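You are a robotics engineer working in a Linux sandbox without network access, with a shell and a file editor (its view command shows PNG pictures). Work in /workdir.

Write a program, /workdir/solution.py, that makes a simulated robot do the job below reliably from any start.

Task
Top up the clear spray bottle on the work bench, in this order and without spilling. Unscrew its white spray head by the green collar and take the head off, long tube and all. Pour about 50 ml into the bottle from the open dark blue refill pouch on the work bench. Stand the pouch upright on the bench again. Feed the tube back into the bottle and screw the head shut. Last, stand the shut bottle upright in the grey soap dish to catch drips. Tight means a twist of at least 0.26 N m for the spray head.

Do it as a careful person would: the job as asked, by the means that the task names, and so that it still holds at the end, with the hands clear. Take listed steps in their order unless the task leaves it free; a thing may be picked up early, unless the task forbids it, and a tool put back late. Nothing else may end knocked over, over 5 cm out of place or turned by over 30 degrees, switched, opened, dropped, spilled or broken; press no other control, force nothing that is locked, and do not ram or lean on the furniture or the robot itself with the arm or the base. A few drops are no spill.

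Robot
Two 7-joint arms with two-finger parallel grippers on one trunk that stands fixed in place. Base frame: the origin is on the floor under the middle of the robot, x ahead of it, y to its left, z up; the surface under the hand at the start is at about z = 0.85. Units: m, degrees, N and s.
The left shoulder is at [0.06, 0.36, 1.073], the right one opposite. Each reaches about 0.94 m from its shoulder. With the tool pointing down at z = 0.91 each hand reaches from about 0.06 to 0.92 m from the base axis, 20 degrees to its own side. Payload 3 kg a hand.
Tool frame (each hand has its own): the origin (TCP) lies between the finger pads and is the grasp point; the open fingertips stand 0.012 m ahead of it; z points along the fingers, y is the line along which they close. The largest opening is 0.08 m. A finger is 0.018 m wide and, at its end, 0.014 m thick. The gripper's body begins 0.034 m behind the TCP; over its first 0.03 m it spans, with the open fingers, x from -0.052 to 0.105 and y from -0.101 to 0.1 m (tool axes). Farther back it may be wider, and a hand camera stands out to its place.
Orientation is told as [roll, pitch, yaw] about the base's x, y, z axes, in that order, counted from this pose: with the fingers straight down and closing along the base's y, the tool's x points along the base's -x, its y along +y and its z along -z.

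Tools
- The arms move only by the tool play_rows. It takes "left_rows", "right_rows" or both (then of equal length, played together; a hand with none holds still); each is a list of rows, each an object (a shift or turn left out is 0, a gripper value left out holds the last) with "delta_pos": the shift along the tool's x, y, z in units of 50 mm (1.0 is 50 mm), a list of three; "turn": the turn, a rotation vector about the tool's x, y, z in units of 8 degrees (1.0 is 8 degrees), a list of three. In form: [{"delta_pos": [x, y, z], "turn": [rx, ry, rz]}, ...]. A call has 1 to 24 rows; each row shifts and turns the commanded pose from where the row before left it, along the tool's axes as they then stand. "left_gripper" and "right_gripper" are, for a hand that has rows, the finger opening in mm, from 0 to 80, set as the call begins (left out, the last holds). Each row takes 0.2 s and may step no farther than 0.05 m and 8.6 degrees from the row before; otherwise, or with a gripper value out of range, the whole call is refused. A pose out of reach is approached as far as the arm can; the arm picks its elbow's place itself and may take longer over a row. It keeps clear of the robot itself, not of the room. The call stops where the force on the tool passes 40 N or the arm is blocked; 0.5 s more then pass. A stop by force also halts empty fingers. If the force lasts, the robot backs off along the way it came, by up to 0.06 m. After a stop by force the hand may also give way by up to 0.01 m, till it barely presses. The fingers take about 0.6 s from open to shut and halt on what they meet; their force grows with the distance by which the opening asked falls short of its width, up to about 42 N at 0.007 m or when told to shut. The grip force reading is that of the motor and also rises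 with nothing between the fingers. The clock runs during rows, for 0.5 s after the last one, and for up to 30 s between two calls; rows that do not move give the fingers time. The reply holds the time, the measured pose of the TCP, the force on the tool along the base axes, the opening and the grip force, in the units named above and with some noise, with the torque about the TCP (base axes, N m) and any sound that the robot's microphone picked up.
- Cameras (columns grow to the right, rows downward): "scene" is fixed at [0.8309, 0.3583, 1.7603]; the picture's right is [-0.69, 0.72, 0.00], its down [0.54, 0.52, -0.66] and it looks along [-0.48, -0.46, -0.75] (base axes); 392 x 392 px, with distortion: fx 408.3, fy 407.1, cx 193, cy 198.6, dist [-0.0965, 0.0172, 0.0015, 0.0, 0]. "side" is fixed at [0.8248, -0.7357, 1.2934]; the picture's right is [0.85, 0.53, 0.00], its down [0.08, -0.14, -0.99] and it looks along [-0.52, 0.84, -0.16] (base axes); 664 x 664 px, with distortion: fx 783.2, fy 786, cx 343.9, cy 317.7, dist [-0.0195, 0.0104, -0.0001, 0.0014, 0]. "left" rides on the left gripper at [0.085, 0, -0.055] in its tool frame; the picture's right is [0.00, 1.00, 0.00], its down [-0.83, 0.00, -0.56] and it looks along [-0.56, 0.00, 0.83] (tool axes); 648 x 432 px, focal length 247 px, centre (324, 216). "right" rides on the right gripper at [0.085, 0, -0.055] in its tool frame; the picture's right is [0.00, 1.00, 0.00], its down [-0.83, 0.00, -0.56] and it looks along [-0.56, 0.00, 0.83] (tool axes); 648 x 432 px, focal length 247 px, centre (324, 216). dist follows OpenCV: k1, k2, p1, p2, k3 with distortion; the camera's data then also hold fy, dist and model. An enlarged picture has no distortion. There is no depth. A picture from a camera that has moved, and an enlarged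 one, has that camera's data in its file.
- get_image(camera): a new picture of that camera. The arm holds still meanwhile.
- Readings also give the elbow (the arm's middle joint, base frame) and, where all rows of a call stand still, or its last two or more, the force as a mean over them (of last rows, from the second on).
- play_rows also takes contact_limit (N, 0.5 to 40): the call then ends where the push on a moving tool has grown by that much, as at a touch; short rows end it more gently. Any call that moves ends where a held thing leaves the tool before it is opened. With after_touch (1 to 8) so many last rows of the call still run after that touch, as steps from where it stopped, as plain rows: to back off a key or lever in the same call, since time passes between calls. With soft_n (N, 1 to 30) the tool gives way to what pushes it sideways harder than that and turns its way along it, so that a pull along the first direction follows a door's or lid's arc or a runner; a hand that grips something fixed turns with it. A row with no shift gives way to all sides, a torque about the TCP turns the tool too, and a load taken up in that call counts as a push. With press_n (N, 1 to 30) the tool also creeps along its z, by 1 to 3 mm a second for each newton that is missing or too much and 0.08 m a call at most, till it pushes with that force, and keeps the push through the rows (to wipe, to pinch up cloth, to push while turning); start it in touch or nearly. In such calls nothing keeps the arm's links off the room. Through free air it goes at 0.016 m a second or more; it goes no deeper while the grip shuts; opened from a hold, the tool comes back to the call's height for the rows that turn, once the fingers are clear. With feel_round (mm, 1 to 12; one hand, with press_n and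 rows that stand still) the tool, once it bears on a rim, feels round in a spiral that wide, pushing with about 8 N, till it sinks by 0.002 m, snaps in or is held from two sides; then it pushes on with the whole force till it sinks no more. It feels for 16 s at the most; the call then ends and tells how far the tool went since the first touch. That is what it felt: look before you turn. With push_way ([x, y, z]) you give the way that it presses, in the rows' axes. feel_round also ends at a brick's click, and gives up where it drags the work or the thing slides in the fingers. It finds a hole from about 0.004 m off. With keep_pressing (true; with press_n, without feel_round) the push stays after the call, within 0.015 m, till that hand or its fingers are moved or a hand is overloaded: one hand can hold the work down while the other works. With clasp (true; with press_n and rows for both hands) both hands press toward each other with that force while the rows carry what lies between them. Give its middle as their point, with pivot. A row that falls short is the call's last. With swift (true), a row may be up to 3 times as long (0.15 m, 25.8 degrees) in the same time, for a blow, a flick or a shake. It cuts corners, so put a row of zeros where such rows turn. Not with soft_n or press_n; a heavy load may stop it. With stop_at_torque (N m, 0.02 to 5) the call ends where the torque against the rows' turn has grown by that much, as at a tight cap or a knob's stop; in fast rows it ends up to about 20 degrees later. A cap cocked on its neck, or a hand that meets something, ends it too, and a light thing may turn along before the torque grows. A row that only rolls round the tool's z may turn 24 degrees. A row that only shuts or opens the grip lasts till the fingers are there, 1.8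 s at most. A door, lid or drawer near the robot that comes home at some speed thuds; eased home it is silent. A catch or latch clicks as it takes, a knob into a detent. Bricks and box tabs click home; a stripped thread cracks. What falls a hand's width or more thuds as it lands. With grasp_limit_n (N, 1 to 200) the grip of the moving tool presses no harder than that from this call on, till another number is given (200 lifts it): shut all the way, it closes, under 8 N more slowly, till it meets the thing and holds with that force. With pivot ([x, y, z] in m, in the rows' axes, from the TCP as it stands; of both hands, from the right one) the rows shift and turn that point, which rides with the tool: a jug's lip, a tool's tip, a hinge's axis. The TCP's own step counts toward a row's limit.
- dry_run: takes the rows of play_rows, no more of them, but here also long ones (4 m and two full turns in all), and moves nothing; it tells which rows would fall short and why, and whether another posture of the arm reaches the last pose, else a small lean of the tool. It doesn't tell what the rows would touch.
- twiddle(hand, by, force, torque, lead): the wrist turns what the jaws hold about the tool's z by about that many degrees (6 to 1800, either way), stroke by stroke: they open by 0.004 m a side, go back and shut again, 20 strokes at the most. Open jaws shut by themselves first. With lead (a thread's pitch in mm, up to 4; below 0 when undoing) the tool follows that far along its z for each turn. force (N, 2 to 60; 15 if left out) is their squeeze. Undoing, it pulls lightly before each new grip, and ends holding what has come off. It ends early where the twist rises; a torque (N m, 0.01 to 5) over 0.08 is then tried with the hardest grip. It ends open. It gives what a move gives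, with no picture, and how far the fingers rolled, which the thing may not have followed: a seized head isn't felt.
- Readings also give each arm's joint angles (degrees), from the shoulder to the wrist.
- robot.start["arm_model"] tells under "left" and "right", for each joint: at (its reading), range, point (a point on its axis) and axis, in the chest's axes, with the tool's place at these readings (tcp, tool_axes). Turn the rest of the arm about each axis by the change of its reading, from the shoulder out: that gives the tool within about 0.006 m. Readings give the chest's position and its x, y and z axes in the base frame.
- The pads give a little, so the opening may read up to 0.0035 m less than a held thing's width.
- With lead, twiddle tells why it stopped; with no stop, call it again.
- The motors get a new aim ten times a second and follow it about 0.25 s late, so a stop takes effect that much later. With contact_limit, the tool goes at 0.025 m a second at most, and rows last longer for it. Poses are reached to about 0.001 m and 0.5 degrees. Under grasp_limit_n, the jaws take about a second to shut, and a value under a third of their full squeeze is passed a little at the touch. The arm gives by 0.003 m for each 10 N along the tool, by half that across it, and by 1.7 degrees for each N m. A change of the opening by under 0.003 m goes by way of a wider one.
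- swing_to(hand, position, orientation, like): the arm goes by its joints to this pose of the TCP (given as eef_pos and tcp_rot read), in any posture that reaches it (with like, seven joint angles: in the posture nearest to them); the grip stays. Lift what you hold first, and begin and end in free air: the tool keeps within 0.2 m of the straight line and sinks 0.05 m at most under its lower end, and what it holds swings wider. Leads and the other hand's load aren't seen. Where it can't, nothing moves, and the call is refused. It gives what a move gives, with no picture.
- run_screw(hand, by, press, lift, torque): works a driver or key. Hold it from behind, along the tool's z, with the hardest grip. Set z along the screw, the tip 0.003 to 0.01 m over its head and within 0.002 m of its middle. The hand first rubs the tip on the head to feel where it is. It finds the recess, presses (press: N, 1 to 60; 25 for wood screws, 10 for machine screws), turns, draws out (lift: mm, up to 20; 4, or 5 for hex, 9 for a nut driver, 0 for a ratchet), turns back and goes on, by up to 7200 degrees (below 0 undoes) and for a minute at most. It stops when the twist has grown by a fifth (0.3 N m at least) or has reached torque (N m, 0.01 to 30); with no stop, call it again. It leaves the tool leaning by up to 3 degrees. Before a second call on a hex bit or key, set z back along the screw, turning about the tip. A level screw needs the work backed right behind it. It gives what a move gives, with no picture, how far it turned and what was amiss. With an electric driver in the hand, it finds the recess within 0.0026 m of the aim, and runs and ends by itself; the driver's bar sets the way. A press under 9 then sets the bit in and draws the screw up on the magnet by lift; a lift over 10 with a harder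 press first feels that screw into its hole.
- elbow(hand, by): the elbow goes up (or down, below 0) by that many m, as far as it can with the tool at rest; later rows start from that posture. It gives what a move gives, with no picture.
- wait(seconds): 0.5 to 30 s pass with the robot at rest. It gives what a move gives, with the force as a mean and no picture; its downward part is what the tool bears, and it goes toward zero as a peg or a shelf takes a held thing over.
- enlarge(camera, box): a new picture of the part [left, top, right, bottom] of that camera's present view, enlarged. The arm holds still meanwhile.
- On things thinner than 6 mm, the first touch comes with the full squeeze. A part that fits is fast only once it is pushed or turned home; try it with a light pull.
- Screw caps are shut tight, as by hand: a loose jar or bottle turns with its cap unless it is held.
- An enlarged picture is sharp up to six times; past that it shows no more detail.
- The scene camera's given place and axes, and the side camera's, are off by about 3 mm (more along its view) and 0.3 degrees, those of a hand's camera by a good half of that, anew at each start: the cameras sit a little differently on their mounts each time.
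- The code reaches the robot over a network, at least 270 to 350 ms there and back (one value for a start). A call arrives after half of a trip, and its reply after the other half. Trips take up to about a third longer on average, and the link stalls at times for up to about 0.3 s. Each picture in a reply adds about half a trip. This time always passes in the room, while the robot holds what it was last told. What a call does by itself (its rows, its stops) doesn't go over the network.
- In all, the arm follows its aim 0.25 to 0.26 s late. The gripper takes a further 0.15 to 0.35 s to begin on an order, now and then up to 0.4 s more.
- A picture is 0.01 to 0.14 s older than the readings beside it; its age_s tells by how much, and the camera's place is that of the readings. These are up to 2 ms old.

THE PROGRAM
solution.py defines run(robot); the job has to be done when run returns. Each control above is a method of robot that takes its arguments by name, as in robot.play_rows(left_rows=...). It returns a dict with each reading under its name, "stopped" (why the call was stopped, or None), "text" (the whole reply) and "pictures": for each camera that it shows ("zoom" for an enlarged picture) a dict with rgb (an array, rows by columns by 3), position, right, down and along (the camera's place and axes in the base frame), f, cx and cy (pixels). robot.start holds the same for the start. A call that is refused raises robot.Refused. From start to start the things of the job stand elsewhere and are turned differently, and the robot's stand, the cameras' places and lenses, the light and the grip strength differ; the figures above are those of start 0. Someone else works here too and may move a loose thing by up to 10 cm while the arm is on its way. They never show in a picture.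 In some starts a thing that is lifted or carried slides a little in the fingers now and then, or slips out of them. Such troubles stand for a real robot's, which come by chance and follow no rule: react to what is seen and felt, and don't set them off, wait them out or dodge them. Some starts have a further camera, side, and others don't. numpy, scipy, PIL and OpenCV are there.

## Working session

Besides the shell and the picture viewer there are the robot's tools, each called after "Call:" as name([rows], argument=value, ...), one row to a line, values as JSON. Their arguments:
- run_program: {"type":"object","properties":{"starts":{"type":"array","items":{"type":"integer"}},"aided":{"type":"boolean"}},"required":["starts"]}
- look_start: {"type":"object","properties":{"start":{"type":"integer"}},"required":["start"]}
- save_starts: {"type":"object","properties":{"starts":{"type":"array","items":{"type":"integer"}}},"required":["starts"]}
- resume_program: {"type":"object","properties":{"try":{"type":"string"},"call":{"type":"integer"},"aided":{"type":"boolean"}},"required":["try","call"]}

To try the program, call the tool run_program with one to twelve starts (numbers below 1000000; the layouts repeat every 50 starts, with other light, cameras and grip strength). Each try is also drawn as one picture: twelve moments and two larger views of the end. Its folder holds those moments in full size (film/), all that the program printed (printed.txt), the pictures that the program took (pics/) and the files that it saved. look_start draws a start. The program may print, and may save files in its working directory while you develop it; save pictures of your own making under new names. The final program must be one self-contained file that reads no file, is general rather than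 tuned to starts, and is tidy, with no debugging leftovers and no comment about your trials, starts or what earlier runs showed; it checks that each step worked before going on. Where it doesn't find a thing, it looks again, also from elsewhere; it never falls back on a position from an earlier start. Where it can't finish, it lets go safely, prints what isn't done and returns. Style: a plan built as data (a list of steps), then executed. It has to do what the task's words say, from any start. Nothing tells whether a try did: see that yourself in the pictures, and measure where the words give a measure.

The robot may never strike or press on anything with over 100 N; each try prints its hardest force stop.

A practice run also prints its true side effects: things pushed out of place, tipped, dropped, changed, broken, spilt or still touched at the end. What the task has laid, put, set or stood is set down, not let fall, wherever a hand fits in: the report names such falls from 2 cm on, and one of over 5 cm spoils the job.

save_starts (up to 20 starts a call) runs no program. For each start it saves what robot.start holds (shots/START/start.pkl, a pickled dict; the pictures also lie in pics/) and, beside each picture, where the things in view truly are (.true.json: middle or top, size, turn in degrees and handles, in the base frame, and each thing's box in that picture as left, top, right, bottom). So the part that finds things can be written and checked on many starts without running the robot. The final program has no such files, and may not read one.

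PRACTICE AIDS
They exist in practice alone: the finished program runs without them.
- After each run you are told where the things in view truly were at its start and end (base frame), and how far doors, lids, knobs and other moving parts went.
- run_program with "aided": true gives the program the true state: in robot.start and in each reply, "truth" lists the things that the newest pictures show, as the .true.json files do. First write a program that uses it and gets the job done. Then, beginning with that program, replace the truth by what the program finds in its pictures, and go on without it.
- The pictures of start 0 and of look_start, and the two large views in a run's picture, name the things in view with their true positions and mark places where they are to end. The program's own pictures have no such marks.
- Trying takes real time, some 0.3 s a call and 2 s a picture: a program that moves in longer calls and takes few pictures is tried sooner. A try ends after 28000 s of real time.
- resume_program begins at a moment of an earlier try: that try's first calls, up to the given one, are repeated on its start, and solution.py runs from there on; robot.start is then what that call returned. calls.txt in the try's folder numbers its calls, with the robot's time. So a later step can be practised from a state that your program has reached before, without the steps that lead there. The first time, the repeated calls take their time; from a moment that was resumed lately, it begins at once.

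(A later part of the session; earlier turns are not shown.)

```bash
cd /workdir && cat dev/p4_job.py
```

```text
# ---------------------------------------------------------------- the job

POUR_ML = 50
ML_PER_METRE = 3300        # of the liquid's level in the bottle
TIGHT_TORQUE = 0.42
POUR_HEADING = 80.0
STANDOFF = 0.08
BODY_HEIGHT = 0.11

# The headings from which each hand can turn the collar, and hold the bottle's body.
TURN_RANGE = {"left": (-135.0, -55.0), "right": (65.0, 135.0)}
HOLD_RANGE = {"left": (-95.0, -60.0), "right": (60.0, 95.0)}
NOZZLE_LEEWAY = 45.0       # the collar is free only from behind the nozzle, give or take this


class Job:
    """What is known of the things on the bench."""

    def __init__(self, robot):
        self.rig = Rig(robot)
        self.room = None
        self.head = None       # x, y, the nozzle's heading
        self.body = None       # the heading of the bottle's long side
        self.pouch = None      # x, y, the heading of its mouth
        self.dish = None       # x, y, the heading of its long side
        self.work_spot = None
        self.pouch_spot = None
        self.turner = "left"   # the hand that works the collar; the other holds the bottle


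def lookout(hand, x, y, dip=80):
    return pose(np.array([x, y]), 0.57, 2 * INWARD[hand], dip)


def rest(job, hand):
    job.rig.travel(hand, lookout(hand, 0.36, 0.38 if hand == "left" else -0.36))


def search(job, hand, find, guess, name):
    """Look for a thing from several places above where it was."""
    views = []
    for x, y in ((-0.1, -0.12), (-0.1, 0.12), (0.0, 0.0)):
        job.rig.travel(hand, lookout(hand, np.clip(guess[0] + x, 0.33, 0.55), guess[1] + y))
        views.append(job.rig.look(hand))
        seen = find(views, guess)
        if seen is not None:
            return seen
    raise Trouble(f"the {name} is not to be seen")


def sight(job, hand, find, guess, station, name, close_up=None):
    """Look at a thing from station(its place), until it is seen where it was expected.

    With `close_up`, the picture is enlarged round that height.
    """
    for _ in range(5):
        job.rig.travel(hand, station(guess))
        seen = find([job.rig.look(hand, close_up and point(guess, close_up), 0.07)], guess)
        if seen is None:
            seen = search(job, hand, find, guess, name)
        elif norm(seen[:2] - guess[:2]) < 0.012 and abs(wrap(seen[2] - guess[2], 180)) < 15:
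            return seen
        guess = seen
    raise Trouble(f"the {name} does not stay in one place")


def clamp(job, hand, widths, name, force=200):
    """Shut the fingers, and check by their opening that they hold the thing."""
    job.rig.grip(hand, 0, force)
    check_hold(job, hand, widths, name)


def check_hold(job, hand, widths, name):
    if not widths[0] < job.rig.width(hand) < widths[1]:
        raise Trouble(f"the {hand} hand does not hold the {name}")


def set_down(job, hand, height, name):
    if not job.rig.lower(hand, height - 0.008):
        raise Trouble(f"the {name} does not meet its support")


def survey(job):
    views = []
    for x, left, right in ((0.36, 0.02, -0.36), (0.36, 0.38, -0.02), (0.5, 0.2, -0.2), (0.3, 0.2, -0.2)):
        job.rig.move_both({"left": [lookout("left", x, left)], "right": [lookout("right", x, right)]})
        views += [job.rig.look(hand) for hand in HANDS]
        if len(views) >= 4:
            found = [find(views) for find in (find_head, find_pouch, find_dish)]
            if all(thing is not None for thing in found):
                job.head, job.pouch, job.dish = found
                job.body = job.head[2]
                job.room = Room(views, found)
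                return
    raise Trouble("the bottle, the pouch and the dish are not all to be seen")


# ---- the bottle

COLLAR_WIDTHS = (0.028, 0.037)
SEAL_WIDTHS = (0.0006, 0.008)
BODY_WIDTHS = (0.042, 0.056)


def at_collar(place, heading, back=0.0):
    return pose(place, COLLAR_HEIGHT, heading, back=back)


def sight_head_from_afar(job, hand):
    def station(head):
        aside = (0.1 if head[0] < 0.44 else -0.1, 0)
        return shifted(pose(head, SAFE_HEIGHT, INWARD[hand], 25, back=0.1), aside)

    job.head = sight(job, hand, find_head, job.head, station, "spray head")


def sight_head(job, hand, heading):
    job.head = sight(job, hand, find_head, job.head,
                     lambda head: at_collar(head, heading, STANDOFF), "spray head", close_up=0.25)


def grip_collar(job, hand, heading):
    sight_head(job, hand, heading)
    if abs(wrap(job.head[2] - heading)) > NOZZLE_LEEWAY + 10:
        raise Trouble("the collar is not free from this side")
    job.rig.move(hand, at_collar(job.head, heading, 0.05), at_collar(job.head, heading), pace=CLOSE, opening=46)
    clamp(job, hand, COLLAR_WIDTHS, "collar")


def release_collar(job, hand):
    job.rig.grip(hand, 46)
    here = job.rig.pose[hand]
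    job.rig.move(hand, shifted(here, -STANDOFF * toward(here[3])), pace=CARRY)


def shift_bottle(job, spot):
    """Carry the shut bottle to a spot, and stand it with its long side across the robot."""
    rig = job.rig
    sight_head_from_afar(job, "left")
    headings = [heading for heading in job.head[2] + np.array([-10, -25, 5, -40, 20, 35])
                if rig.reaches("left", at_collar(job.head, heading, STANDOFF), at_collar(job.head, heading))]
    if not headings:
        raise Trouble("the collar is out of reach")
    grip_collar(job, "left", headings[0])
    heading = headings[0] + wrap(-90 - job.head[2])
    route = job.room.route(job.head[:2], spot, [job.pouch, job.dish])
    rig.move("left", shifted(rig.pose["left"], up=0.03), pace=CLOSE)
    rig.move("left", *[pose(place, COLLAR_HEIGHT + 0.03, heading) for place in route], pace=CARRY)
    check_hold(job, "left", COLLAR_WIDTHS, "collar")
    job.head, job.body = np.r_[spot, -90], -90
    set_down(job, "left", COLLAR_HEIGHT, "bottle")
    release_collar(job, "left")


def make_room(job):
    """Move the bottle off if its head is in the way of a hand over the pouch."""
    nozzle = job.head[:2] + 0.06 * toward(job.head[2])
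    if min(norm(end - job.pouch[:2]) for end in (job.head[:2], nozzle)) < 0.135:
        rest(job, "right")
        shift_bottle(job, job.room.work_spot(job.dish, away_from=job.pouch))
        rest(job, "left")


def ready_bottle(job):
    if norm(job.head[:2] - job.work_spot) > 0.015 or abs(wrap(job.head[2] + 90)) > 10:
        shift_bottle(job, job.work_spot)
    else:
        sight_head_from_afar(job, "left")


# ---- the pouch

def on_pouch(pouch, spot, heading, dip, back=0.0):
    return pose(pouch[:2] + spot[0] * toward(pouch[2]), spot[1], heading, dip, back)


def ready_pouch(job):
    """Stand the pouch to the right of the work spot, with its mouth toward it."""
    rig = job.rig
    job.work_spot = job.room.work_spot(job.dish)
    job.pouch_spot = job.room.pouch_spot(job.work_spot, job.dish)

    def over(pouch, height, dip=90):
        return pose(pouch, height, heading + wrap(pouch[2] - heading, 180), dip)

    heading = 210 + wrap(job.pouch[2] - 210, 180)
    job.pouch = sight(job, "right", find_pouch, job.pouch, lambda seen: over(seen, 0.42, 70), "pouch")
    job.pouch = sight(job, "right", find_pouch, job.pouch, lambda seen: over(seen, 0.30), "pouch")
    rig.move("right", over(job.pouch, 0.28), over(job.pouch, LIFT_PINCH[1]), pace=CLOSE, opening=34)
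    clamp(job, "right", SEAL_WIDTHS, "pouch")

    heading = rig.pose["right"][3]
    turned = 170 + wrap(heading + POUR_HEADING - job.pouch[2] - 170)
    route = job.room.route(job.pouch[:2], job.pouch_spot, [job.head, job.dish], tall=job.head)
    height = LIFT_PINCH[1] + 0.03
    rig.move("right", shifted(rig.pose["right"], up=0.03), pace=CLOSE)
    rig.move("right", *[pose(place, height, heading, 90) for place in route], pace=CARRY)
    rig.move("right", pose(job.pouch_spot, height, turned, 90))
    check_hold(job, "right", SEAL_WIDTHS, "pouch")
    job.pouch = np.r_[job.pouch_spot, POUR_HEADING]
    set_down(job, "right", LIFT_PINCH[1], "pouch")
    rig.grip("right", 34)
    rig.move("right", shifted(rig.pose["right"], up=0.06), pace=CARRY, opening=80)
    rig.travel("right", pose(job.pouch, SAFE_HEIGHT, INWARD["right"], 25))


# ---- the screw

def at_body(place, heading, back=0.0):
    return pose(place, BODY_HEIGHT, heading, back=0.018 + back)


def circle_to(job, hand, heading):
    """Bring a free hand to its standoff from the collar, round the bottle if it is there already."""
    rig = job.rig
    here = rig.pose[hand]
    if abs(heading - here[3]) > 1 and norm(here[:3] - at_collar(job.head, here[3], STANDOFF)[:3]) < 0.04:
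        rig.move(hand, *arc(here, job.head, heading - here[3]), at_collar(job.head, heading, STANDOFF))
    else:
        rig.travel(hand, at_collar(job.head, heading, STANDOFF))


def hold_bottle(job, hand):
    rig = job.rig
    heading = INWARD[hand] + wrap(job.body - INWARD[hand], 180)
    circle_to(job, hand, heading)
    rig.move(hand, at_body(job.head, heading, 0.06), opening=80)
    rig.move(hand, at_body(job.head, heading), pace=CLOSE)
    clamp(job, hand, BODY_WIDTHS, "bottle", force=35)


def turn_bottle(job, hand, heading):
    """Turn the whole bottle on its spot, by the hand that holds its body."""
    angle = heading - job.rig.pose[hand][3]
    if abs(angle) < 1:
        return 0.0
    job.rig.move(hand, *arc(job.rig.pose[hand], job.head, angle), pace=CARRY)
    job.body += angle
    return angle


def release_bottle(job, hand):
    rig = job.rig
    heading = rig.pose[hand][3]
    rig.grip(hand, 80)
    rig.move(hand, at_body(job.head, heading, 0.06), at_collar(job.head, heading, STANDOFF), pace=CARRY)


def best_stroke(job, way):
    """The gain of the longest stroke that the hands can make now, and the headings to begin it from."""
    holder = OTHER[job.turner]
    turns = np.linspace(*TURN_RANGE[job.turner][::way], 41)
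    holds = np.linspace(*HOLD_RANGE[holder][::-way], 15)
    strokes = [(abs(turns[-1] - turn) + abs(holds[-1] - hold), turn, hold)
               for turn in turns for hold in holds
               if abs(wrap(job.head[2] + hold - job.rig.pose[holder][3] - turn)) <= NOZZLE_LEEWAY]
    return max(strokes, default=(0, None, None))


def begin_stroke(job, way):
    """Take a new grip on the collar; the hands change roles when the nozzle has come round."""
    if best_stroke(job, way)[0] < 30:
        holder = OTHER[job.turner]
        job.head[2] += turn_bottle(job, holder, INWARD[holder])
        release_bottle(job, holder)
        hold_bottle(job, job.turner)
        job.turner = holder
    gain, turn, hold = best_stroke(job, way)
    if not gain:
        raise Trouble("neither hand can get at the collar")
    job.head[2] += turn_bottle(job, OTHER[job.turner], hold)
    circle_to(job, job.turner, turn)
    grip_collar(job, job.turner, turn)


def twist(job, way, most=360.0, pace=CARRY, **options):
    """Turn collar and bottle against each other, undoing for way = 1; give the angle, and any stop."""
    rig, turner, holder = job.rig, job.turner, OTHER[job.turner]
    before = np.array([rig.pose[turner][3], rig.pose[holder][3]])
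    angles = np.array([TURN_RANGE[turner][way > 0], HOLD_RANGE[holder][way < 0]]) - before
    angles *= min(1.0, most / max(abs(angles[0] - angles[1]), 0.1))
    rise = THREAD_PITCH * (angles[0] - angles[1]) / 360
    stopped = rig.play({turner: arc(rig.pose[turner], job.head, angles[0], rise),
                        holder: arc(rig.pose[holder], job.head, angles[1])}, pace, **options)
    angles = np.array([rig.pose[turner][3], rig.pose[holder][3]]) - before
    job.head[2] += angles[0]
    job.body += angles[1]
    return abs(angles[0] - angles[1]), stopped


def head_is_free(job):
    """Pull lightly on the collar, and tell whether it comes up without a hold."""
    rig, hand = job.rig, job.turner
    seated = rig.pose[hand]
    rig.move(hand, shifted(seated, up=0.005), pace=CREEP)
    if rig.feel(hand)[0][2] > -3:
        return True
    rig.move(hand, seated, pace=CREEP)
    return False


def unscrew(job):
    sight_head(job, "left", -130)
    job.body = job.head[2]
    hold_bottle(job, "right")
    for _ in range(11):
        begin_stroke(job, 1)
        stopped = twist(job, 1)[1]
        if stopped:
            raise Trouble(f"the collar does not turn: {stopped}")
        if job.turner == "left" and head_is_free(job):
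            return
        release_collar(job, job.turner)
    raise Trouble("the spray head does not come loose")


def sight_neck(job, *headings):
    """Find the open bottle's neck from close by; give the views."""
    rig, views = job.rig, []
    for heading in headings:
        station = pose(job.head, 0.26, heading, 10, back=STANDOFF)
        if norm(rig.pose["right"][:2] - station[:2]) < 0.1:
            rig.move("right", *arc(rig.pose["right"], job.head, heading - rig.pose["right"][3]), station)
        else:
            rig.travel("right", station)
        views.append(rig.look("right", point(job.head, 0.235), 0.055))
    neck = find_neck(views, job.head)
    if neck is None:
        raise Trouble("the bottle's neck is not to be seen")
    job.head[:2] = neck
    return views


def take_head_off(job):
    rig = job.rig
    start = rig.pose["left"]
    clear = shifted(start, -0.004 * toward(job.head[2]), 0.245)
    rig.move("left", shifted(start, up=0.04), clear, pace=CLOSE)
    check_hold(job, "left", COLLAR_WIDTHS, "collar")
    watch = pose(job.head[:2] + (-0.039, 0.261), 0.28, -135)
    rig.move("left", shifted(watch, up=clear[2] - watch[2]), watch, pace=CARRY)
    turn_bottle(job, "right", INWARD["right"])
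    release_bottle(job, "right")
    sight_neck(job, 120, 60)


# ---- pouring

def pouring(job, lip, tilt, up=0.0, back=0.0):
    """The right hand's pose that has the pouch's lip (in the tool's axes) over the bottle's mouth."""
    goal = pose(job.head, MOUTH_HEIGHT + 0.01 + up, POUR_HEADING, tilt, back)
    goal[:3] -= tool_axes(POUR_HEADING, tilt) @ lip
    return goal


POUR_APPROACH = ((10, 0.03, 0.1), (40, 0.03, 0.04), (60, 0.02, 0.01))


def sight_lip(job, lip):
    position, axes = job.rig.measured("right")
    return find_lip([job.rig.look(hand, position + axes @ lip, 0.03) for hand in HANDS], position, axes, lip)


def liquid_ml(job):
    return ML_PER_METRE * liquid_level(job.rig.look("left", point(job.head, 0.04), 0.06), job.head)


def pour(job):
    rig = job.rig
    job.pouch = sight(job, "right", find_pouch, job.pouch,
                      lambda seen: pose(seen, 0.40, seen[2], 45, back=0.08), "pouch")
    near = sight(job, "right", find_pouch, job.pouch,
                 lambda seen: on_pouch(seen, POUR_PINCH, seen[2], 0, 0.07), "pouch")
    if norm(near[:2] - job.pouch[:2]) > 0.006:
        job.pouch = near
    rig.move("right", on_pouch(job.pouch, POUR_PINCH, job.pouch[2], 0), pace=CLOSE, opening=30)
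    clamp(job, "right", SEAL_WIDTHS, "pouch")
    rig.move("right", shifted(rig.pose["right"], up=0.035), pace=CLOSE)
    lip = np.array([POUCH_LIP[1] - POUR_PINCH[1], 0, POUCH_LIP[0] - POUR_PINCH[0]])
    before = liquid_ml(job)
    rig.move("right", *[pouring(job, lip, *stage) for stage in POUR_APPROACH], pace=CLOSE)
    lip = sight_lip(job, lip)
    full = rig.feel("right", 30)[0][2]
    print("weight", full, "level", before)
    tilt, poured = 80.0, 0.0
    rig.move("right", pouring(job, lip, tilt - 6), pace=CLOSE)
    while tilt < 110 and poured < POUR_ML - 2:
        lip = sight_lip(job, lip)
        rig.move("right", *[pouring(job, lip, tilt - less) for less in (6, 0, 0.5, 0, 0.5, 0, 6)], pace=0.1)
        rig.feel("right")
        sip = liquid_ml(job) - before - poured
        poured += sip
        print(round(tilt, 1), round(poured, 1), end="; ")
        tilt += np.clip((min(10, POUR_ML - poured) - 0.6 * sip) / 4.4, -1, 2)
    job.lip = lip
    rig.move("right", pouring(job, lip, 70), pouring(job, lip, *POUR_APPROACH[-1]), pace=CLOSE)
    print("by weight", (rig.feel("right", 30)[0][2] - full) / 0.00981, "by level", liquid_ml(job) - before)


def stand_pouch(job):
    rig = job.rig
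    sag = heading_of(job.lip[::-2])
    above = shifted(on_pouch(job.pouch, POUR_PINCH, job.pouch[2], sag), up=0.035)
    rig.move("right", *[pouring(job, job.lip, *stage) for stage in POUR_APPROACH[::-1]], above, pace=CLOSE)
    check_hold(job, "right", SEAL_WIDTHS, "pouch")
    set_down(job, "right", POUR_PINCH[1], "pouch")
    rig.grip("right", 30)
    rig.move("right", on_pouch(job.pouch, POUR_PINCH, job.pouch[2], 0, 0.07), pace=CLOSE, opening=80)
    if find_pouch([rig.look("right")], job.pouch) is None:
        raise Trouble("the pouch is not seen standing")


def feed_tube(job):
    rig = job.rig
    heading = TURN_RANGE["left"][1]
    bend = TUBE_BEND * toward(job.head[2])
    hover = pose(job.head[:2] - bend, MOUTH_HEIGHT + TUBE_LENGTH + 0.02, heading)
    rig.move("left", shifted(rig.pose["left"], up=hover[2] - rig.pose["left"][2]), hover, pace=CARRY)
    views = sight_neck(job, 120, 60)
    tip = find_tube_tip(views, hover[:3] + np.r_[bend, -TUBE_LENGTH])
    aimed = shifted(hover, job.head[:2] - tip[:2], -0.01)
    if rig.play({"left": [aimed, shifted(aimed, up=-0.025)]}, 2 * CREEP, contact_limit=2):
        raise Trouble("the tube does not go in")
    rig.move("left", pose(job.head, COLLAR_HEIGHT + 0.035, heading), pace=CLOSE)


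def seat_collar(job):
    rig = job.rig
    views = sight_neck(job, 60, 120)
    tool = rig.measured("left")[0]
    collar = find_held_collar(views, tool)
    centre = job.head[:2] + tool[:2] - collar[:2]
    tries = [(0, 0)] + [(radius, angle) for radius in (0.0016, 0.003) for angle in range(0, 360, 60)]
    for radius, angle in tries:
        above = pose(centre + radius * toward(angle), COLLAR_HEIGHT + 0.025, rig.pose["left"][3])
        rig.move("left", shifted(rig.pose["left"], up=above[2] - rig.pose["left"][2]), above, pace=2 * CREEP)
        if not rig.lower("left", COLLAR_HEIGHT - 0.008):
            break
        print("seat", radius, angle, rig.pose["left"][2] - BENCH - COLLAR_HEIGHT)
        if rig.pose["left"][2] < BENCH + COLLAR_HEIGHT + 0.008:
            return
    raise Trouble("the collar does not sit on the neck")


def screw_shut(job):
    rig = job.rig
    hold_bottle(job, "right")
    turn_bottle(job, "right", HOLD_RANGE["right"][0])
    for _ in range(12):
        twist(job, -1, stop_at_torque=0.18)
        while True:
            torque = rig.feel(job.turner, 2)[1][2]
            print("T", round(torque, 2), round(job.head[2] - job.body), end="; ")
            if torque > TIGHT_TORQUE:
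                release_collar(job, job.turner)
                holder = OTHER[job.turner]
                job.head[2] += turn_bottle(job, holder, INWARD[holder])
                release_bottle(job, holder)
                return
            if rig.pose[job.turner][3] < TURN_RANGE[job.turner][0] + 1:
                break
            twist(job, -1, most=2.0 if torque > 0.15 else 8.0, pace=CLOSE)
        release_collar(job, job.turner)
        begin_stroke(job, -1)
    raise Trouble("the spray head does not come tight")


def into_dish(job):
    rig, hand, watcher = job.rig, job.turner, OTHER[job.turner]

    def watch(dish):
        return lookout(watcher, np.clip(dish[0] - 0.1, 0.36, 0.55), dish[1] - 0.3 * np.sign(INWARD[watcher]))

    job.dish = sight(job, watcher, find_dish, job.dish, watch, "dish")
    choices = []
    for take in np.linspace(*TURN_RANGE[hand], 9):
        if abs(wrap(job.head[2] - take)) < NOZZLE_LEEWAY - 5:
            for put in np.sign(INWARD[hand]) * np.arange(30, 136, 7.5):
                askew = abs(wrap(job.body + put - take - job.dish[2], 180))
                choices.append((max(askew, 12) + 0.3 * abs(abs(put) - 60), take, put))
    for _, take, put in sorted(choices):
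        if rig.reaches(hand, at_collar(job.head, take), at_collar(job.dish, put), at_collar(job.dish, put, STANDOFF)):
            break
    else:
        raise Trouble("the dish is out of reach")
    print("take", take, "put", put)
    circle_to(job, hand, take)
    grip_collar(job, hand, take)
    rig.move(hand, shifted(rig.pose[hand], up=0.04), pace=CLOSE)
    for _ in range(4):
        route = job.room.route(rig.pose[hand][:2], job.dish[:2], [job.pouch])
        rig.move(hand, *[pose(place, COLLAR_HEIGHT + 0.04, put) for place in route], pace=CARRY)
        job.dish = sight(job, watcher, find_dish, job.dish, watch, "dish")
        if norm(job.dish[:2] - rig.pose[hand][:2]) < 0.006:
            break
    check_hold(job, hand, COLLAR_WIDTHS, "collar")
    set_down(job, hand, COLLAR_HEIGHT + DISH_FLOOR, "bottle")
    print("set at", rig.pose[hand][2] - BENCH - COLLAR_HEIGHT)
    release_collar(job, hand)
    rig.look(hand)


def clear_hands(job):
    rest(job, OTHER[job.turner])
    rest(job, job.turner)


PLAN = [
    ("look over the bench", survey),
    ("make room between the bottle and the pouch", make_room),
    ("stand the pouch ready", ready_pouch),
    ("bring the bottle between the hands", ready_bottle),
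    ("unscrew the spray head", unscrew),
    ("take the spray head off", take_head_off),
    ("pour from the pouch into the bottle", pour),
    ("stand the pouch on the bench again", stand_pouch),
    ("feed the tube into the bottle", feed_tube),
    ("seat the collar on the neck", seat_collar),
    ("screw the spray head shut", screw_shut),
    ("stand the bottle in the soap dish", into_dish),
    ("take the hands away", clear_hands),
]


def run(robot):
    job = Job(robot)
    for number, (name, step) in enumerate(PLAN):
        try:
            step(job)
        except Trouble as trouble:
            print(f"Stopped: {trouble}. Not done:", "; ".join(name for name, _ in PLAN[number:]))
            return
```

```bash
cd /workdir && cat dev/shim_truth.py dev/ed.py dev/data.py dev/t_find.py dev/pm.sh dev/mont.py dev/summ.py
```

```text
# ======================= development shim =======================
import pickle, time as _time
LOG=[]; TR={}; EV=open('events.txt','w'); PIC=[0]
def ev(*a): print(*a,file=EV,flush=True)
class Spy:
    def __init__(s,r): s.r=r; s.start=r.start; s.Refused=r.Refused; s.n=0; s.note(r.start)
    def note(s,x):
        t=x.get('truth')
        if t:
            for o in (t['things'] if isinstance(t,dict) else t): TR[o['name']]=o
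    def __getattr__(s,name):
        def f(**k):
            x=getattr(s.r,name)(**k); s.n+=1; s.note(x)
            if 'left_eef_pos' in x and name!='wait':
                hs=[h for h in HANDS if h+'_rows' in k]
                ev(s.n,x['time'],{a:b for a,b in k.items() if 'rows' not in a},*[f"{h[0].upper()} {x[h+'_eef_pos']} F{x[h+'_wrist_force']} T{x[h+'_torque']} w{x[h+'_width']} g{x[h+'_grip_force']} q{np.round(x[h+'_joint angles']).astype(int).tolist()}" for h in hs],'STOP '+x['stopped'] if x['stopped'] else '',
                   {a:b for a,b in x.items() if not a.startswith(('left','right','chest','text','truth','pictures','time','stopped')) and b is not None} or '',
                   '|',*[f"{n[-5:]}{TR[n]['centre']} y{TR[n].get('yaw')} t{TR[n].get('tilt')}" for n in ('spray bottle','spray head','open refill pouch','soap dish') if n in TR])
            return x
        return f
def xyy(n): return np.r_[TR[n]['centre'][:2],TR[n]['yaw']]
def logged(name,fn):
    def f(views,*a):
        vs=views if isinstance(views,list) else [views]
        LOG.append(dict(name=name,pics=[v.n for v in vs],args=pickle.loads(pickle.dumps(a)),truth=dict(TR),cams=[(v.bal,v.off) for v in vs]))
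        pickle.dump(LOG,open('log.pkl','wb')); return fn(*a)
    return f
_view=Camera.view
def view(s,p):
    v=_view(s,p); v.n=PIC[0]; PIC[0]+=1; v.bal=s.balance; v.off=s.offset; return v
Camera.view=view
find_head=logged('head',lambda *a:xyy('spray head'))
find_pouch=logged('pouch',lambda *a:xyy('open refill pouch'))
find_dish=logged('dish',lambda *a:xyy('soap dish'))
find_neck=logged('neck',lambda *a:xyy('spray bottle')[:2])
find_lip=logged('lip',lambda p,R,l:np.array([0.004,0,0.106]))
find_held_collar=logged('held',lambda p:np.r_[TR['spray head']['centre'][:2],p[2]])
find_tube_tip=logged('tip',lambda g:g)
_ll=liquid_level
def liquid_level(v,b): logged('level',lambda *a:0)(v,b); return _ll(v,b)
class Room:
    def __init__(s,views,found):
        s.front=TR['bench top']['top'][0]-0.345
        s.obs=[(np.array(o['centre'][:2]),max(o['size'][:2])/2) for n,o in TR.items() if 'size' in o and 'centre' in o and o['foot_top_z'][0]<0.9 and o['foot_top_z'][0]>0.8 and n not in('spray bottle','spray head','open refill pouch','soap dish')]
    def clear(s,P,things):
        c=P[...,0]-s.front
        for p,r in s.obs+[(t[:2],0.07) for t in things]: c=np.minimum(c,norm(P-p,axis=-1)-r)
        return c
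    def work_spot(s,dish,away_from=None):
        P=np.mgrid[0.42:0.66:0.01,-0.04:0.2:0.01].reshape(2,-1).T
        c=abs(P[:,0]-0.46)+0.5*abs(P[:,1]-0.05)+20*np.maximum(0,0.06-s.clear(P,[dish]))+20*np.maximum(0,0.1-P[:,0]+s.front)
        if away_from is not None: c+=20*np.maximum(0,0.2-norm(P-away_from[:2],axis=1))
        print('W',P[c.argmin()]); return P[c.argmin()]
    def pouch_spot(s,W,dish):
        return np.array([max(W[0]-0.05,s.front+0.085),W[1]-0.44])
    def route(s,a,b,things,tall=None):
        V=np.mgrid[0.3:0.8:0.02,-0.45:0.4:0.02].reshape(2,-1).T; t=np.linspace(0,1,12)[:,None,None]
        c=0
        for e in (a,b):
            P=e+(V-e)*t; pen=np.maximum(0,0.09-s.clear(P,things))
            if tall is not None: pen+=np.maximum(0,0.19-norm(P-tall[:2],axis=-1))
            c=c+norm(V-e,axis=1)*(1+200*pen.mean(0))
        return [V[c.argmin()],b]
def _wrapstep(n,f):
    def g(job): ev('==',n); print('=',f.__name__,SPY.n,round(job.rig.state['time']),end=' '); return f(job)
    return g
PLAN[:]=[(n,_wrapstep(n,f)) for n,f in PLAN]
_run=run
def run(robot):
    global SPY
    SPY=Spy(robot); _run(SPY)
def sub(f,a,b,n=1):
    s=open(f).read(); assert s.count(a)>=1,('missing',a[:60]); assert n==0 or s.count(a)==n,('count',s.count(a),a[:60]); open(f,'w').write(s.replace(a,b))
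def span(f,a,z,b):
    """replace from the start of a up to (not incl.) z"""
    s=open(f).read(); i=s.index(a); j=s.index(z,i+1) if z else len(s); open(f,'w').write(s[:i]+b+s[j:])
import sys,glob,json,pickle,time,os
sys.path.insert(0,'/workdir/dev')
from mont import mont
exec(''.join(open(f'/workdir/dev/{p}.py').read() for p in('p1_base','p2_core','p2_find')))
np.set_printoptions(suppress=True,precision=1,linewidth=180)
def loadpic(f):
    c={k:(np.array(v) if isinstance(v,list) else v) for k,v in json.load(open(f[:-4]+'.json')).items()}
    c['rgb']=cv2.imread(f)[...,::-1].copy(); return c
def files(run): return sorted([f for f in glob.glob(run+'/pics/*.png') if '/000_' not in f],key=lambda f:int(os.path.basename(f).split('_')[0]))
def cases(name,pat='*'):
    for run in sorted(glob.glob('/workdir/runs/'+pat)):
        if not os.path.exists(run+'/log.pkl'): continue
        F=files(run)
        for l in pickle.load(open(run+'/log.pkl','rb')):
            if l['name']==name and max(l['pics'])<len(F):
                yield os.path.basename(run).replace('_start','/')+':'+str(l['pics'][0]),[View(loadpic(F[k]),*c) for k,c in zip(l['pics'],l['cams'])],l['args'],l['truth'],l
def starts(rng=range(40)):
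    for s in rng:
        d=pickle.load(open(f'/workdir/shots/{s}/start.pkl','rb')); T={}
        for f in glob.glob(f'/workdir/shots/{s}/pics/*.true.json'):
            for t in json.load(open(f))['things']: T[t['name']]=t
        V=[Camera(d['pictures'][h],np.array(d[h+'_eef_pos']),Rotation.from_euler('xyz',d[h+'_tcp_rot'],degrees=True).as_matrix()*[-1,1,-1]).view(d['pictures'][h]) for h in HANDS]
        yield f's{s}',V,(),T,None
def xyy(T,n): return np.r_[T[n]['centre'][:2],T[n]['yaw']]
def bgr(v): return np.uint8(np.clip(v.rgb[...,::-1]*115,0,255)).copy()
def draw(v,shapes,im=None,col=(0,0,255),hull=True):
    im=bgr(v) if im is None else im
    for s in shapes:
        p=np.int32(v.project(s)*16); cv2.polylines(im,[cv2.convexHull(p) if hull else p],hull,col,1,cv2.LINE_AA,4)
    return im
def crop(v,im,P,half,size=300):
    u=v.project(P); r=half*v.focal/((P-v.position)@v.axes[2]); k=size/2/r
    return cv2.warpAffine(im,np.array([[k,0,size/2-k*u[0]],[0,k,size/2-k*u[1]]]),(size,size),flags=cv2.INTER_CUBIC)
def label(im,t): cv2.putText(im,t,(3,12),0,0.4,(0,255,255),1); return im
exec(open('/workdir/dev/data.py').read())
kind,pat=sys.argv[1:3]; quiet=len(sys.argv)>3
M,N={'head':(HEAD,'spray head'),'pouch':(POUCH,'open refill pouch'),'dish':(DISH,'soap dish'),'neck':(NECK,'spray bottle')}[kind]
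out=[];E=[];t0=time.time()
for n,V,a,T,l in (starts() if pat=='starts' else cases(kind,pat)):
    if N not in T: continue
    tr=xyy(T,N); near=np.r_[a[0],0][:4] if len(a) and a[0] is not None else None
    ok=locate(M,V,near) is not None; r,s=locate.last
    lift=T[N]['foot_top_z'][1]-1.137 if kind=='head' else 0
    e=np.r_[(r[:2]-tr[:2])*1000,0 if kind=='neck' else wrap(r[2]-tr[2],180 if kind=='dish' else 360),(r[3]-lift)*1000]; E.append(np.r_[e,s*100])
    bad=(not ok) or norm(e[:2])>{'head':3,'pouch':4,'dish':5,'neck':2}[kind] or abs(e[2])>8
    if bad or not quiet: print(n,e,round(s,2),'' if ok else 'NONE',end=' | ')
    v=max(V,key=lambda v:sum(w*v.contrast(f,placed(p,r),0.002).mean() for f,p,w in M.parts))
    h,half={'head':(0.25,0.07),'pouch':(0.16,0.14),'dish':(0.01,0.12),'neck':(0.22,0.05)}[kind]
    out.append((-int(bad),s,label(crop(v,draw(v,[placed(p,r) for f,p,w in M.parts]),point(r,h),half,250),n+' %.2f'%s)))
E=np.array(E); print('\nn',len(E),'time',round((time.time()-t0)/len(E),2),'median',np.median(E,0),'mad',1.48*np.median(abs(E-np.median(E,0)),0),'min score',E[:,4].min())
mont([o[2] for o in sorted(out,key=lambda o:o[:2])[:18]],f'/workdir/tmp/{kind}.png',6)
#!/bin/bash
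# pm.sh run cols scale k1 k2 ... : montage of the k-th pictures (0-based) of a run
r=$(ls -d /workdir/runs/$1*); c=$2; s=$3; shift 3
F=($(ls $r/pics/*.png | grep -v '/000_' | sort -V)); L=()
for k in "$@"; do L+=(${F[$k]}); done
python3 /workdir/dev/mont.py /workdir/tmp/m.png $c $s "${L[@]}"
import sys,cv2,numpy as np
def mont(files,out,cols,scale=1.0):
    ims=[cv2.imread(f) if isinstance(f,str) else f for f in files]
    ims=[cv2.resize(i,None,fx=scale,fy=scale,interpolation=cv2.INTER_AREA if scale<1 else cv2.INTER_CUBIC) for i in ims]
    h=max(i.shape[0] for i in ims); w=max(i.shape[1] for i in ims)
    rows=(len(ims)+cols-1)//cols
    M=np.zeros((rows*h,cols*w,3),np.uint8)
    for k,i in enumerate(ims):
        M[k//cols*h:k//cols*h+i.shape[0],k%cols*w:k%cols*w+i.shape[1]]=i
        if isinstance(files[k],str): cv2.putText(M,files[k][-28:],(k%cols*w+3,k//cols*h+12),0,0.4,(0,255,255),1)
    cv2.imwrite(out,M)
if __name__=='__main__':
    mont(sys.argv[4:],sys.argv[1],int(sys.argv[2]),float(sys.argv[3]))
import json,glob,sys,pickle,os
def truth(s):
    T={}
    for f in glob.glob(f'shots/{s}/pics/*.true.json'):
        for t in json.load(open(f))['things']: T[t['name']]=t
    return T
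if __name__=='__main__':
  for s in sorted(int(x) for x in os.listdir('shots')):
    T=truth(s)
    d=pickle.load(open(f'shots/{s}/start.pkl','rb'))
    g=lambda n:(T[n].get('centre',T[n].get('top'))[:2],T[n]['yaw']) if n in T else None
    print(s,'side' in d['pictures'],'B',g('spray bottle'),'H',T['spray head']['yaw'],'P',g('open refill pouch'),'D',g('soap dish'),T['bench top']['top'],d['pictures']['scene']['position'].round(2))
```

```bash
cd /workdir && ls runs/015_start16 runs/015_start16/pics | head -120; python3 dev/summ.py | cut -c1-200
```

```text
runs/015_start16:
calls.txt
events.txt
film
film.png
log.pkl
pics
printed.txt
solution.py

runs/015_start16/pics:
000_left.json
000_left.png
000_right.json
000_right.png
000_scene.json
000_scene.png
000_side.json
000_side.png
002_left.json
002_left.png
003_right.json
003_right.png
006_left.json
006_left.png
007_right.json
007_right.png
011_left.json
011_left.png
020_zoom.json
020_zoom.png
033_right.json
033_right.png
036_right.json
036_right.png
051_left.json
051_left.png
053_zoom.json
053_zoom.png
062_zoom.json
062_zoom.png
086_zoom.json
086_zoom.png
096_zoom.json
096_zoom.png
115_zoom.json
115_zoom.png
128_zoom.json
128_zoom.png
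145_zoom.json
145_zoom.png
147_zoom.json
147_zoom.png
149_right.json
149_right.png
151_right.json
151_right.png
156_zoom.json
156_zoom.png
161_zoom.json
161_zoom.png
162_zoom.json
162_zoom.png
197_zoom.json
197_zoom.png
198_zoom.json
198_zoom.png
201_zoom.json
201_zoom.png
202_zoom.json
202_zoom.png
203_zoom.json
203_zoom.png
206_zoom.json
206_zoom.png
207_zoom.json
207_zoom.png
208_zoom.json
208_zoom.png
212_zoom.json
212_zoom.png
213_zoom.json
213_zoom.png
214_zoom.json
214_zoom.png
217_zoom.json
217_zoom.png
218_zoom.json
218_zoom.png
219_zoom.json
219_zoom.png
222_zoom.json
222_zoom.png
223_zoom.json
223_zoom.png
224_zoom.json
224_zoom.png
228_zoom.json
228_zoom.png
229_zoom.json
229_zoom.png
230_zoom.json
230_zoom.png
233_zoom.json
233_zoom.png
234_zoom.json
234_zoom.png
235_zoom.json
235_zoom.png
238_zoom.json
238_zoom.png
239_zoom.json
239_zoom.png
240_zoom.json
240_zoom.png
244_zoom.json
244_zoom.png
278_zoom.json
278_zoom.png
286_right.json
0 True B ([0.462, 0.1], -90.0) H -90.0 P ([0.446, -0.179], 166.0) D ([0.612, 0.061], 53.0) [0.585, -0.02, 0.85] [0.83 0.36 1.76]
1 True B ([0.523, 0.05], -90.0) H -90.0 P ([0.376, -0.17], 22.0) D ([0.646, 0.082], 12.0) [0.635, -0.07, 0.85] [ 0.74 -0.53  1.77]
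2 True B ([0.48, 0.004], -90.0) H -90.0 P ([0.434, -0.334], -132.0) D ([0.694, -0.021], 116.0) [0.635, -0.07, 0.85] [ 0.08 -0.63  1.7 ]
3 True B ([0.469, 0.1], -90.0) H -90.0 P ([0.331, -0.214], -12.0) D ([0.605, 0.069], -37.0) [0.585, -0.02, 0.85] [0.82 0.38 1.77]
4 True B ([0.43, 0.063], -90.0) H -90.0 P ([0.283, -0.067], 148.0) D ([0.621, -0.029], -99.0) [0.585, -0.02, 0.85] [ 0.27 -0.75  1.62]
5 True B ([0.366, 0.15], -90.0) H -90.0 P ([0.493, 0.053], 178.0) D ([0.564, 0.212], -82.0) [0.585, 0.03, 0.85] [0.01 0.56 1.74]
6 True B ([0.43, 0.11], -90.0) H -90.0 P ([0.349, -0.292], 41.0) D ([0.518, -0.037], 1.0) [0.585, -0.07, 0.85] [0.81 0.12 1.83]
7 True B ([0.48, 0.153], -90.0) H -90.0 P ([0.689, 0.02], 163.0) D ([0.623, 0.217], 97.0) [0.635, -0.02, 0.85] [ 0.46 -0.56  1.54]
8 True B ([0.482, 0.1], -90.0) H -90.0 P ([0.481, -0.248], 60.0) D ([0.633, 0.219], -146.0) [0.685, -0.02, 0.85] [0.08 0.35 1.84]
9 True B ([0.409, 0.15], -90.0) H -90.0 P ([0.345, -0.146], 81.0) D ([0.51, 0.009], 86.0) [0.635, 0.03, 0.85] [ 0.82 -0.28  1.77]
10 True B ([0.469, 0.05], -90.0) H -90.0 P ([0.453, -0.098], 37.0) D ([0.705, -0.073], 5.0) [0.585, -0.07, 0.85] [ 0.78 -0.45  1.83]
11 True B ([0.48, 0.073], -90.0) H -90.0 P ([0.441, -0.079], -149.0) D ([0.478, 0.276], -3.0) [0.635, 0.03, 0.85] [0.88 0.37 1.75]
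12 True B ([0.368, 0.1], -90.0) H -90.0 P ([0.41, -0.22], -94.0) D ([0.437, -0.025], -8.0) [0.585, -0.02, 0.85] [ 0.78 -0.63  1.54]
13 True B ([0.43, 0.086], -90.0) H -90.0 P ([0.358, -0.127], -78.0) D ([0.597, 0.266], -109.0) [0.585, 0.03, 0.85] [ 0.79 -0.43  1.72]
14 True B ([0.48, 0.057], -90.0) H -90.0 P ([0.466, -0.166], -57.0) D ([0.702, -0.075], 48.0) [0.635, -0.02, 0.85] [0.72 0.59 1.67]
15 True B ([0.48, 0.139], -90.0) H -90.0 P ([0.508, -0.179], -46.0) D ([0.655, 0.105], -13.0) [0.635, -0.02, 0.85] [0.9  0.47 1.69]
16 True B ([0.626, -0.05], -90.0) H -90.0 P ([0.578, -0.176], 163.0) D ([0.669, 0.145], -8.0) [0.835, -0.17, 0.85] [ 0.09 -0.87  1.75]
17 True B ([0.478, 0.1], -90.0) H -90.0 P ([0.43, -0.086], -141.0) D ([0.702, 0.074], -1.0) [0.585, -0.02, 0.85] [ 0.53 -0.62  1.68]
18 True B ([0.43, 0.061], -90.0) H -90.0 P ([0.364, -0.114], 14.0) D ([0.844, 0.099], 176.0) [0.585, -0.02, 0.85] [ 0.56 -0.81  1.59]
19 True B ([0.48, 0.159], -90.0) H -90.0 P ([0.515, -0.19], 39.0) D ([0.72, 0.158], 79.0) [0.635, -0.02, 0.85] [ 0.9  -0.49  1.74]
20 True B ([0.486, 0.1], -90.0) H -90.0 P ([0.6, -0.08], 63.0) D ([0.695, 0.1], 168.0) [0.585, -0.02, 0.85] [ 0.11 -0.55  1.55]
21 True B ([0.411, 0.05], -90.0) H -90.0 P ([0.349, -0.122], -66.0) D ([0.529, 0.142], 128.0) [0.635, -0.07, 0.85] [0.89 0.18 1.75]
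22 True B ([0.491, 0.05], -90.0) H -90.0 P ([0.368, -0.102], -58.0) D ([0.651, -0.033], -19.0) [0.585, -0.07, 0.85] [0.83 0.38 1.78]
23 True B ([0.63, 0.145], -90.0) H -90.0 P ([0.609, -0.297], -91.0) D ([0.722, 0.058], -95.0) [0.785, 0.08, 0.85] [ 1.01 -0.41  1.8 ]
24 True B ([0.371, 0.1], -90.0) H -90.0 P ([0.308, -0.294], 47.0) D ([0.58, 0.011], -26.0) [0.585, -0.02, 0.85] [ 0.8  -0.71  1.56]
25 True B ([0.359, 0.05], -90.0) H -90.0 P ([0.521, -0.036], -55.0) D ([0.377, 0.211], -41.0) [0.585, -0.07, 0.85] [0.8  0.21 1.81]
26 True B ([0.48, 0.098], -90.0) H -90.0 P ([0.376, -0.353], -174.0) D ([0.514, 0.239], -142.0) [0.635, 0.03, 0.85] [-0.08  0.66  2.08]
27 True B ([0.48, 0.13], -90.0) H -90.0 P ([0.503, -0.058], 95.0) D ([0.713, 0.021], -2.0) [0.635, -0.02, 0.85] [-0.16  0.73  1.86]
28 True B ([0.43, 0.04], -90.0) H -90.0 P ([0.365, -0.119], 141.0) D ([0.568, 0.041], 54.0) [0.585, -0.02, 0.85] [0.84 0.31 1.76]
29 True B ([0.48, 0.019], -90.0) H -90.0 P ([0.431, -0.205], -49.0) D ([0.656, -0.088], 124.0) [0.635, -0.02, 0.85] [0.87 0.45 1.63]
30 True B ([0.436, 0.05], -90.0) H -90.0 P ([0.417, -0.322], 80.0) D ([0.662, 0.011], 171.0) [0.635, -0.07, 0.85] [ 0.87 -1.05  1.81]
31 True B ([0.399, 0.15], -90.0) H -90.0 P ([0.397, -0.079], -2.0) D ([0.626, 0.157], 100.0) [0.585, 0.03, 0.85] [0.82 0.46 1.8 ]
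32 True B ([0.43, 0.009], -90.0) H -90.0 P ([0.467, -0.201], 51.0) D ([0.556, 0.214], 68.0) [0.585, -0.02, 0.85] [0.09 0.66 1.61]
33 True B ([0.48, 0.025], -90.0) H -90.0 P ([0.415, -0.126], 101.0) D ([0.72, 0.03], -74.0) [0.635, -0.02, 0.85] [0.9  0.54 1.68]
34 True B ([0.43, 0.159], -90.0) H -90.0 P ([0.465, -0.258], 2.0) D ([0.641, 0.149], -177.0) [0.585, -0.02, 0.85] [0.8  0.32 1.84]
35 True B ([0.371, 0.05], -90.0) H -90.0 P ([0.303, -0.145], 29.0) D ([0.567, -0.028], 153.0) [0.585, -0.07, 0.85] [ 0.79 -0.41  1.77]
36 True B ([0.43, 0.094], -90.0) H -90.0 P ([0.294, -0.131], 37.0) D ([0.536, 0.039], 89.0) [0.585, -0.07, 0.85] [0.83 0.19 1.79]
37 True B ([0.36, 0.1], -90.0) H -90.0 P ([0.531, 0.011], 41.0) D ([0.437, 0.359], -36.0) [0.585, -0.02, 0.85] [ 0.62 -0.49  1.55]
38 True B ([0.43, 0.148], -90.0) H -90.0 P ([0.488, -0.044], 167.0) D ([0.554, 0.169], 3.0) [0.585, -0.02, 0.85] [0.78 0.55 1.7 ]
39 True B ([0.43, -0.042], -90.0) H -90.0 P ([0.27, -0.221], -35.0) D ([0.625, -0.122], 18.0) [0.585, -0.07, 0.85] [0.8  0.29 1.8 ]
```

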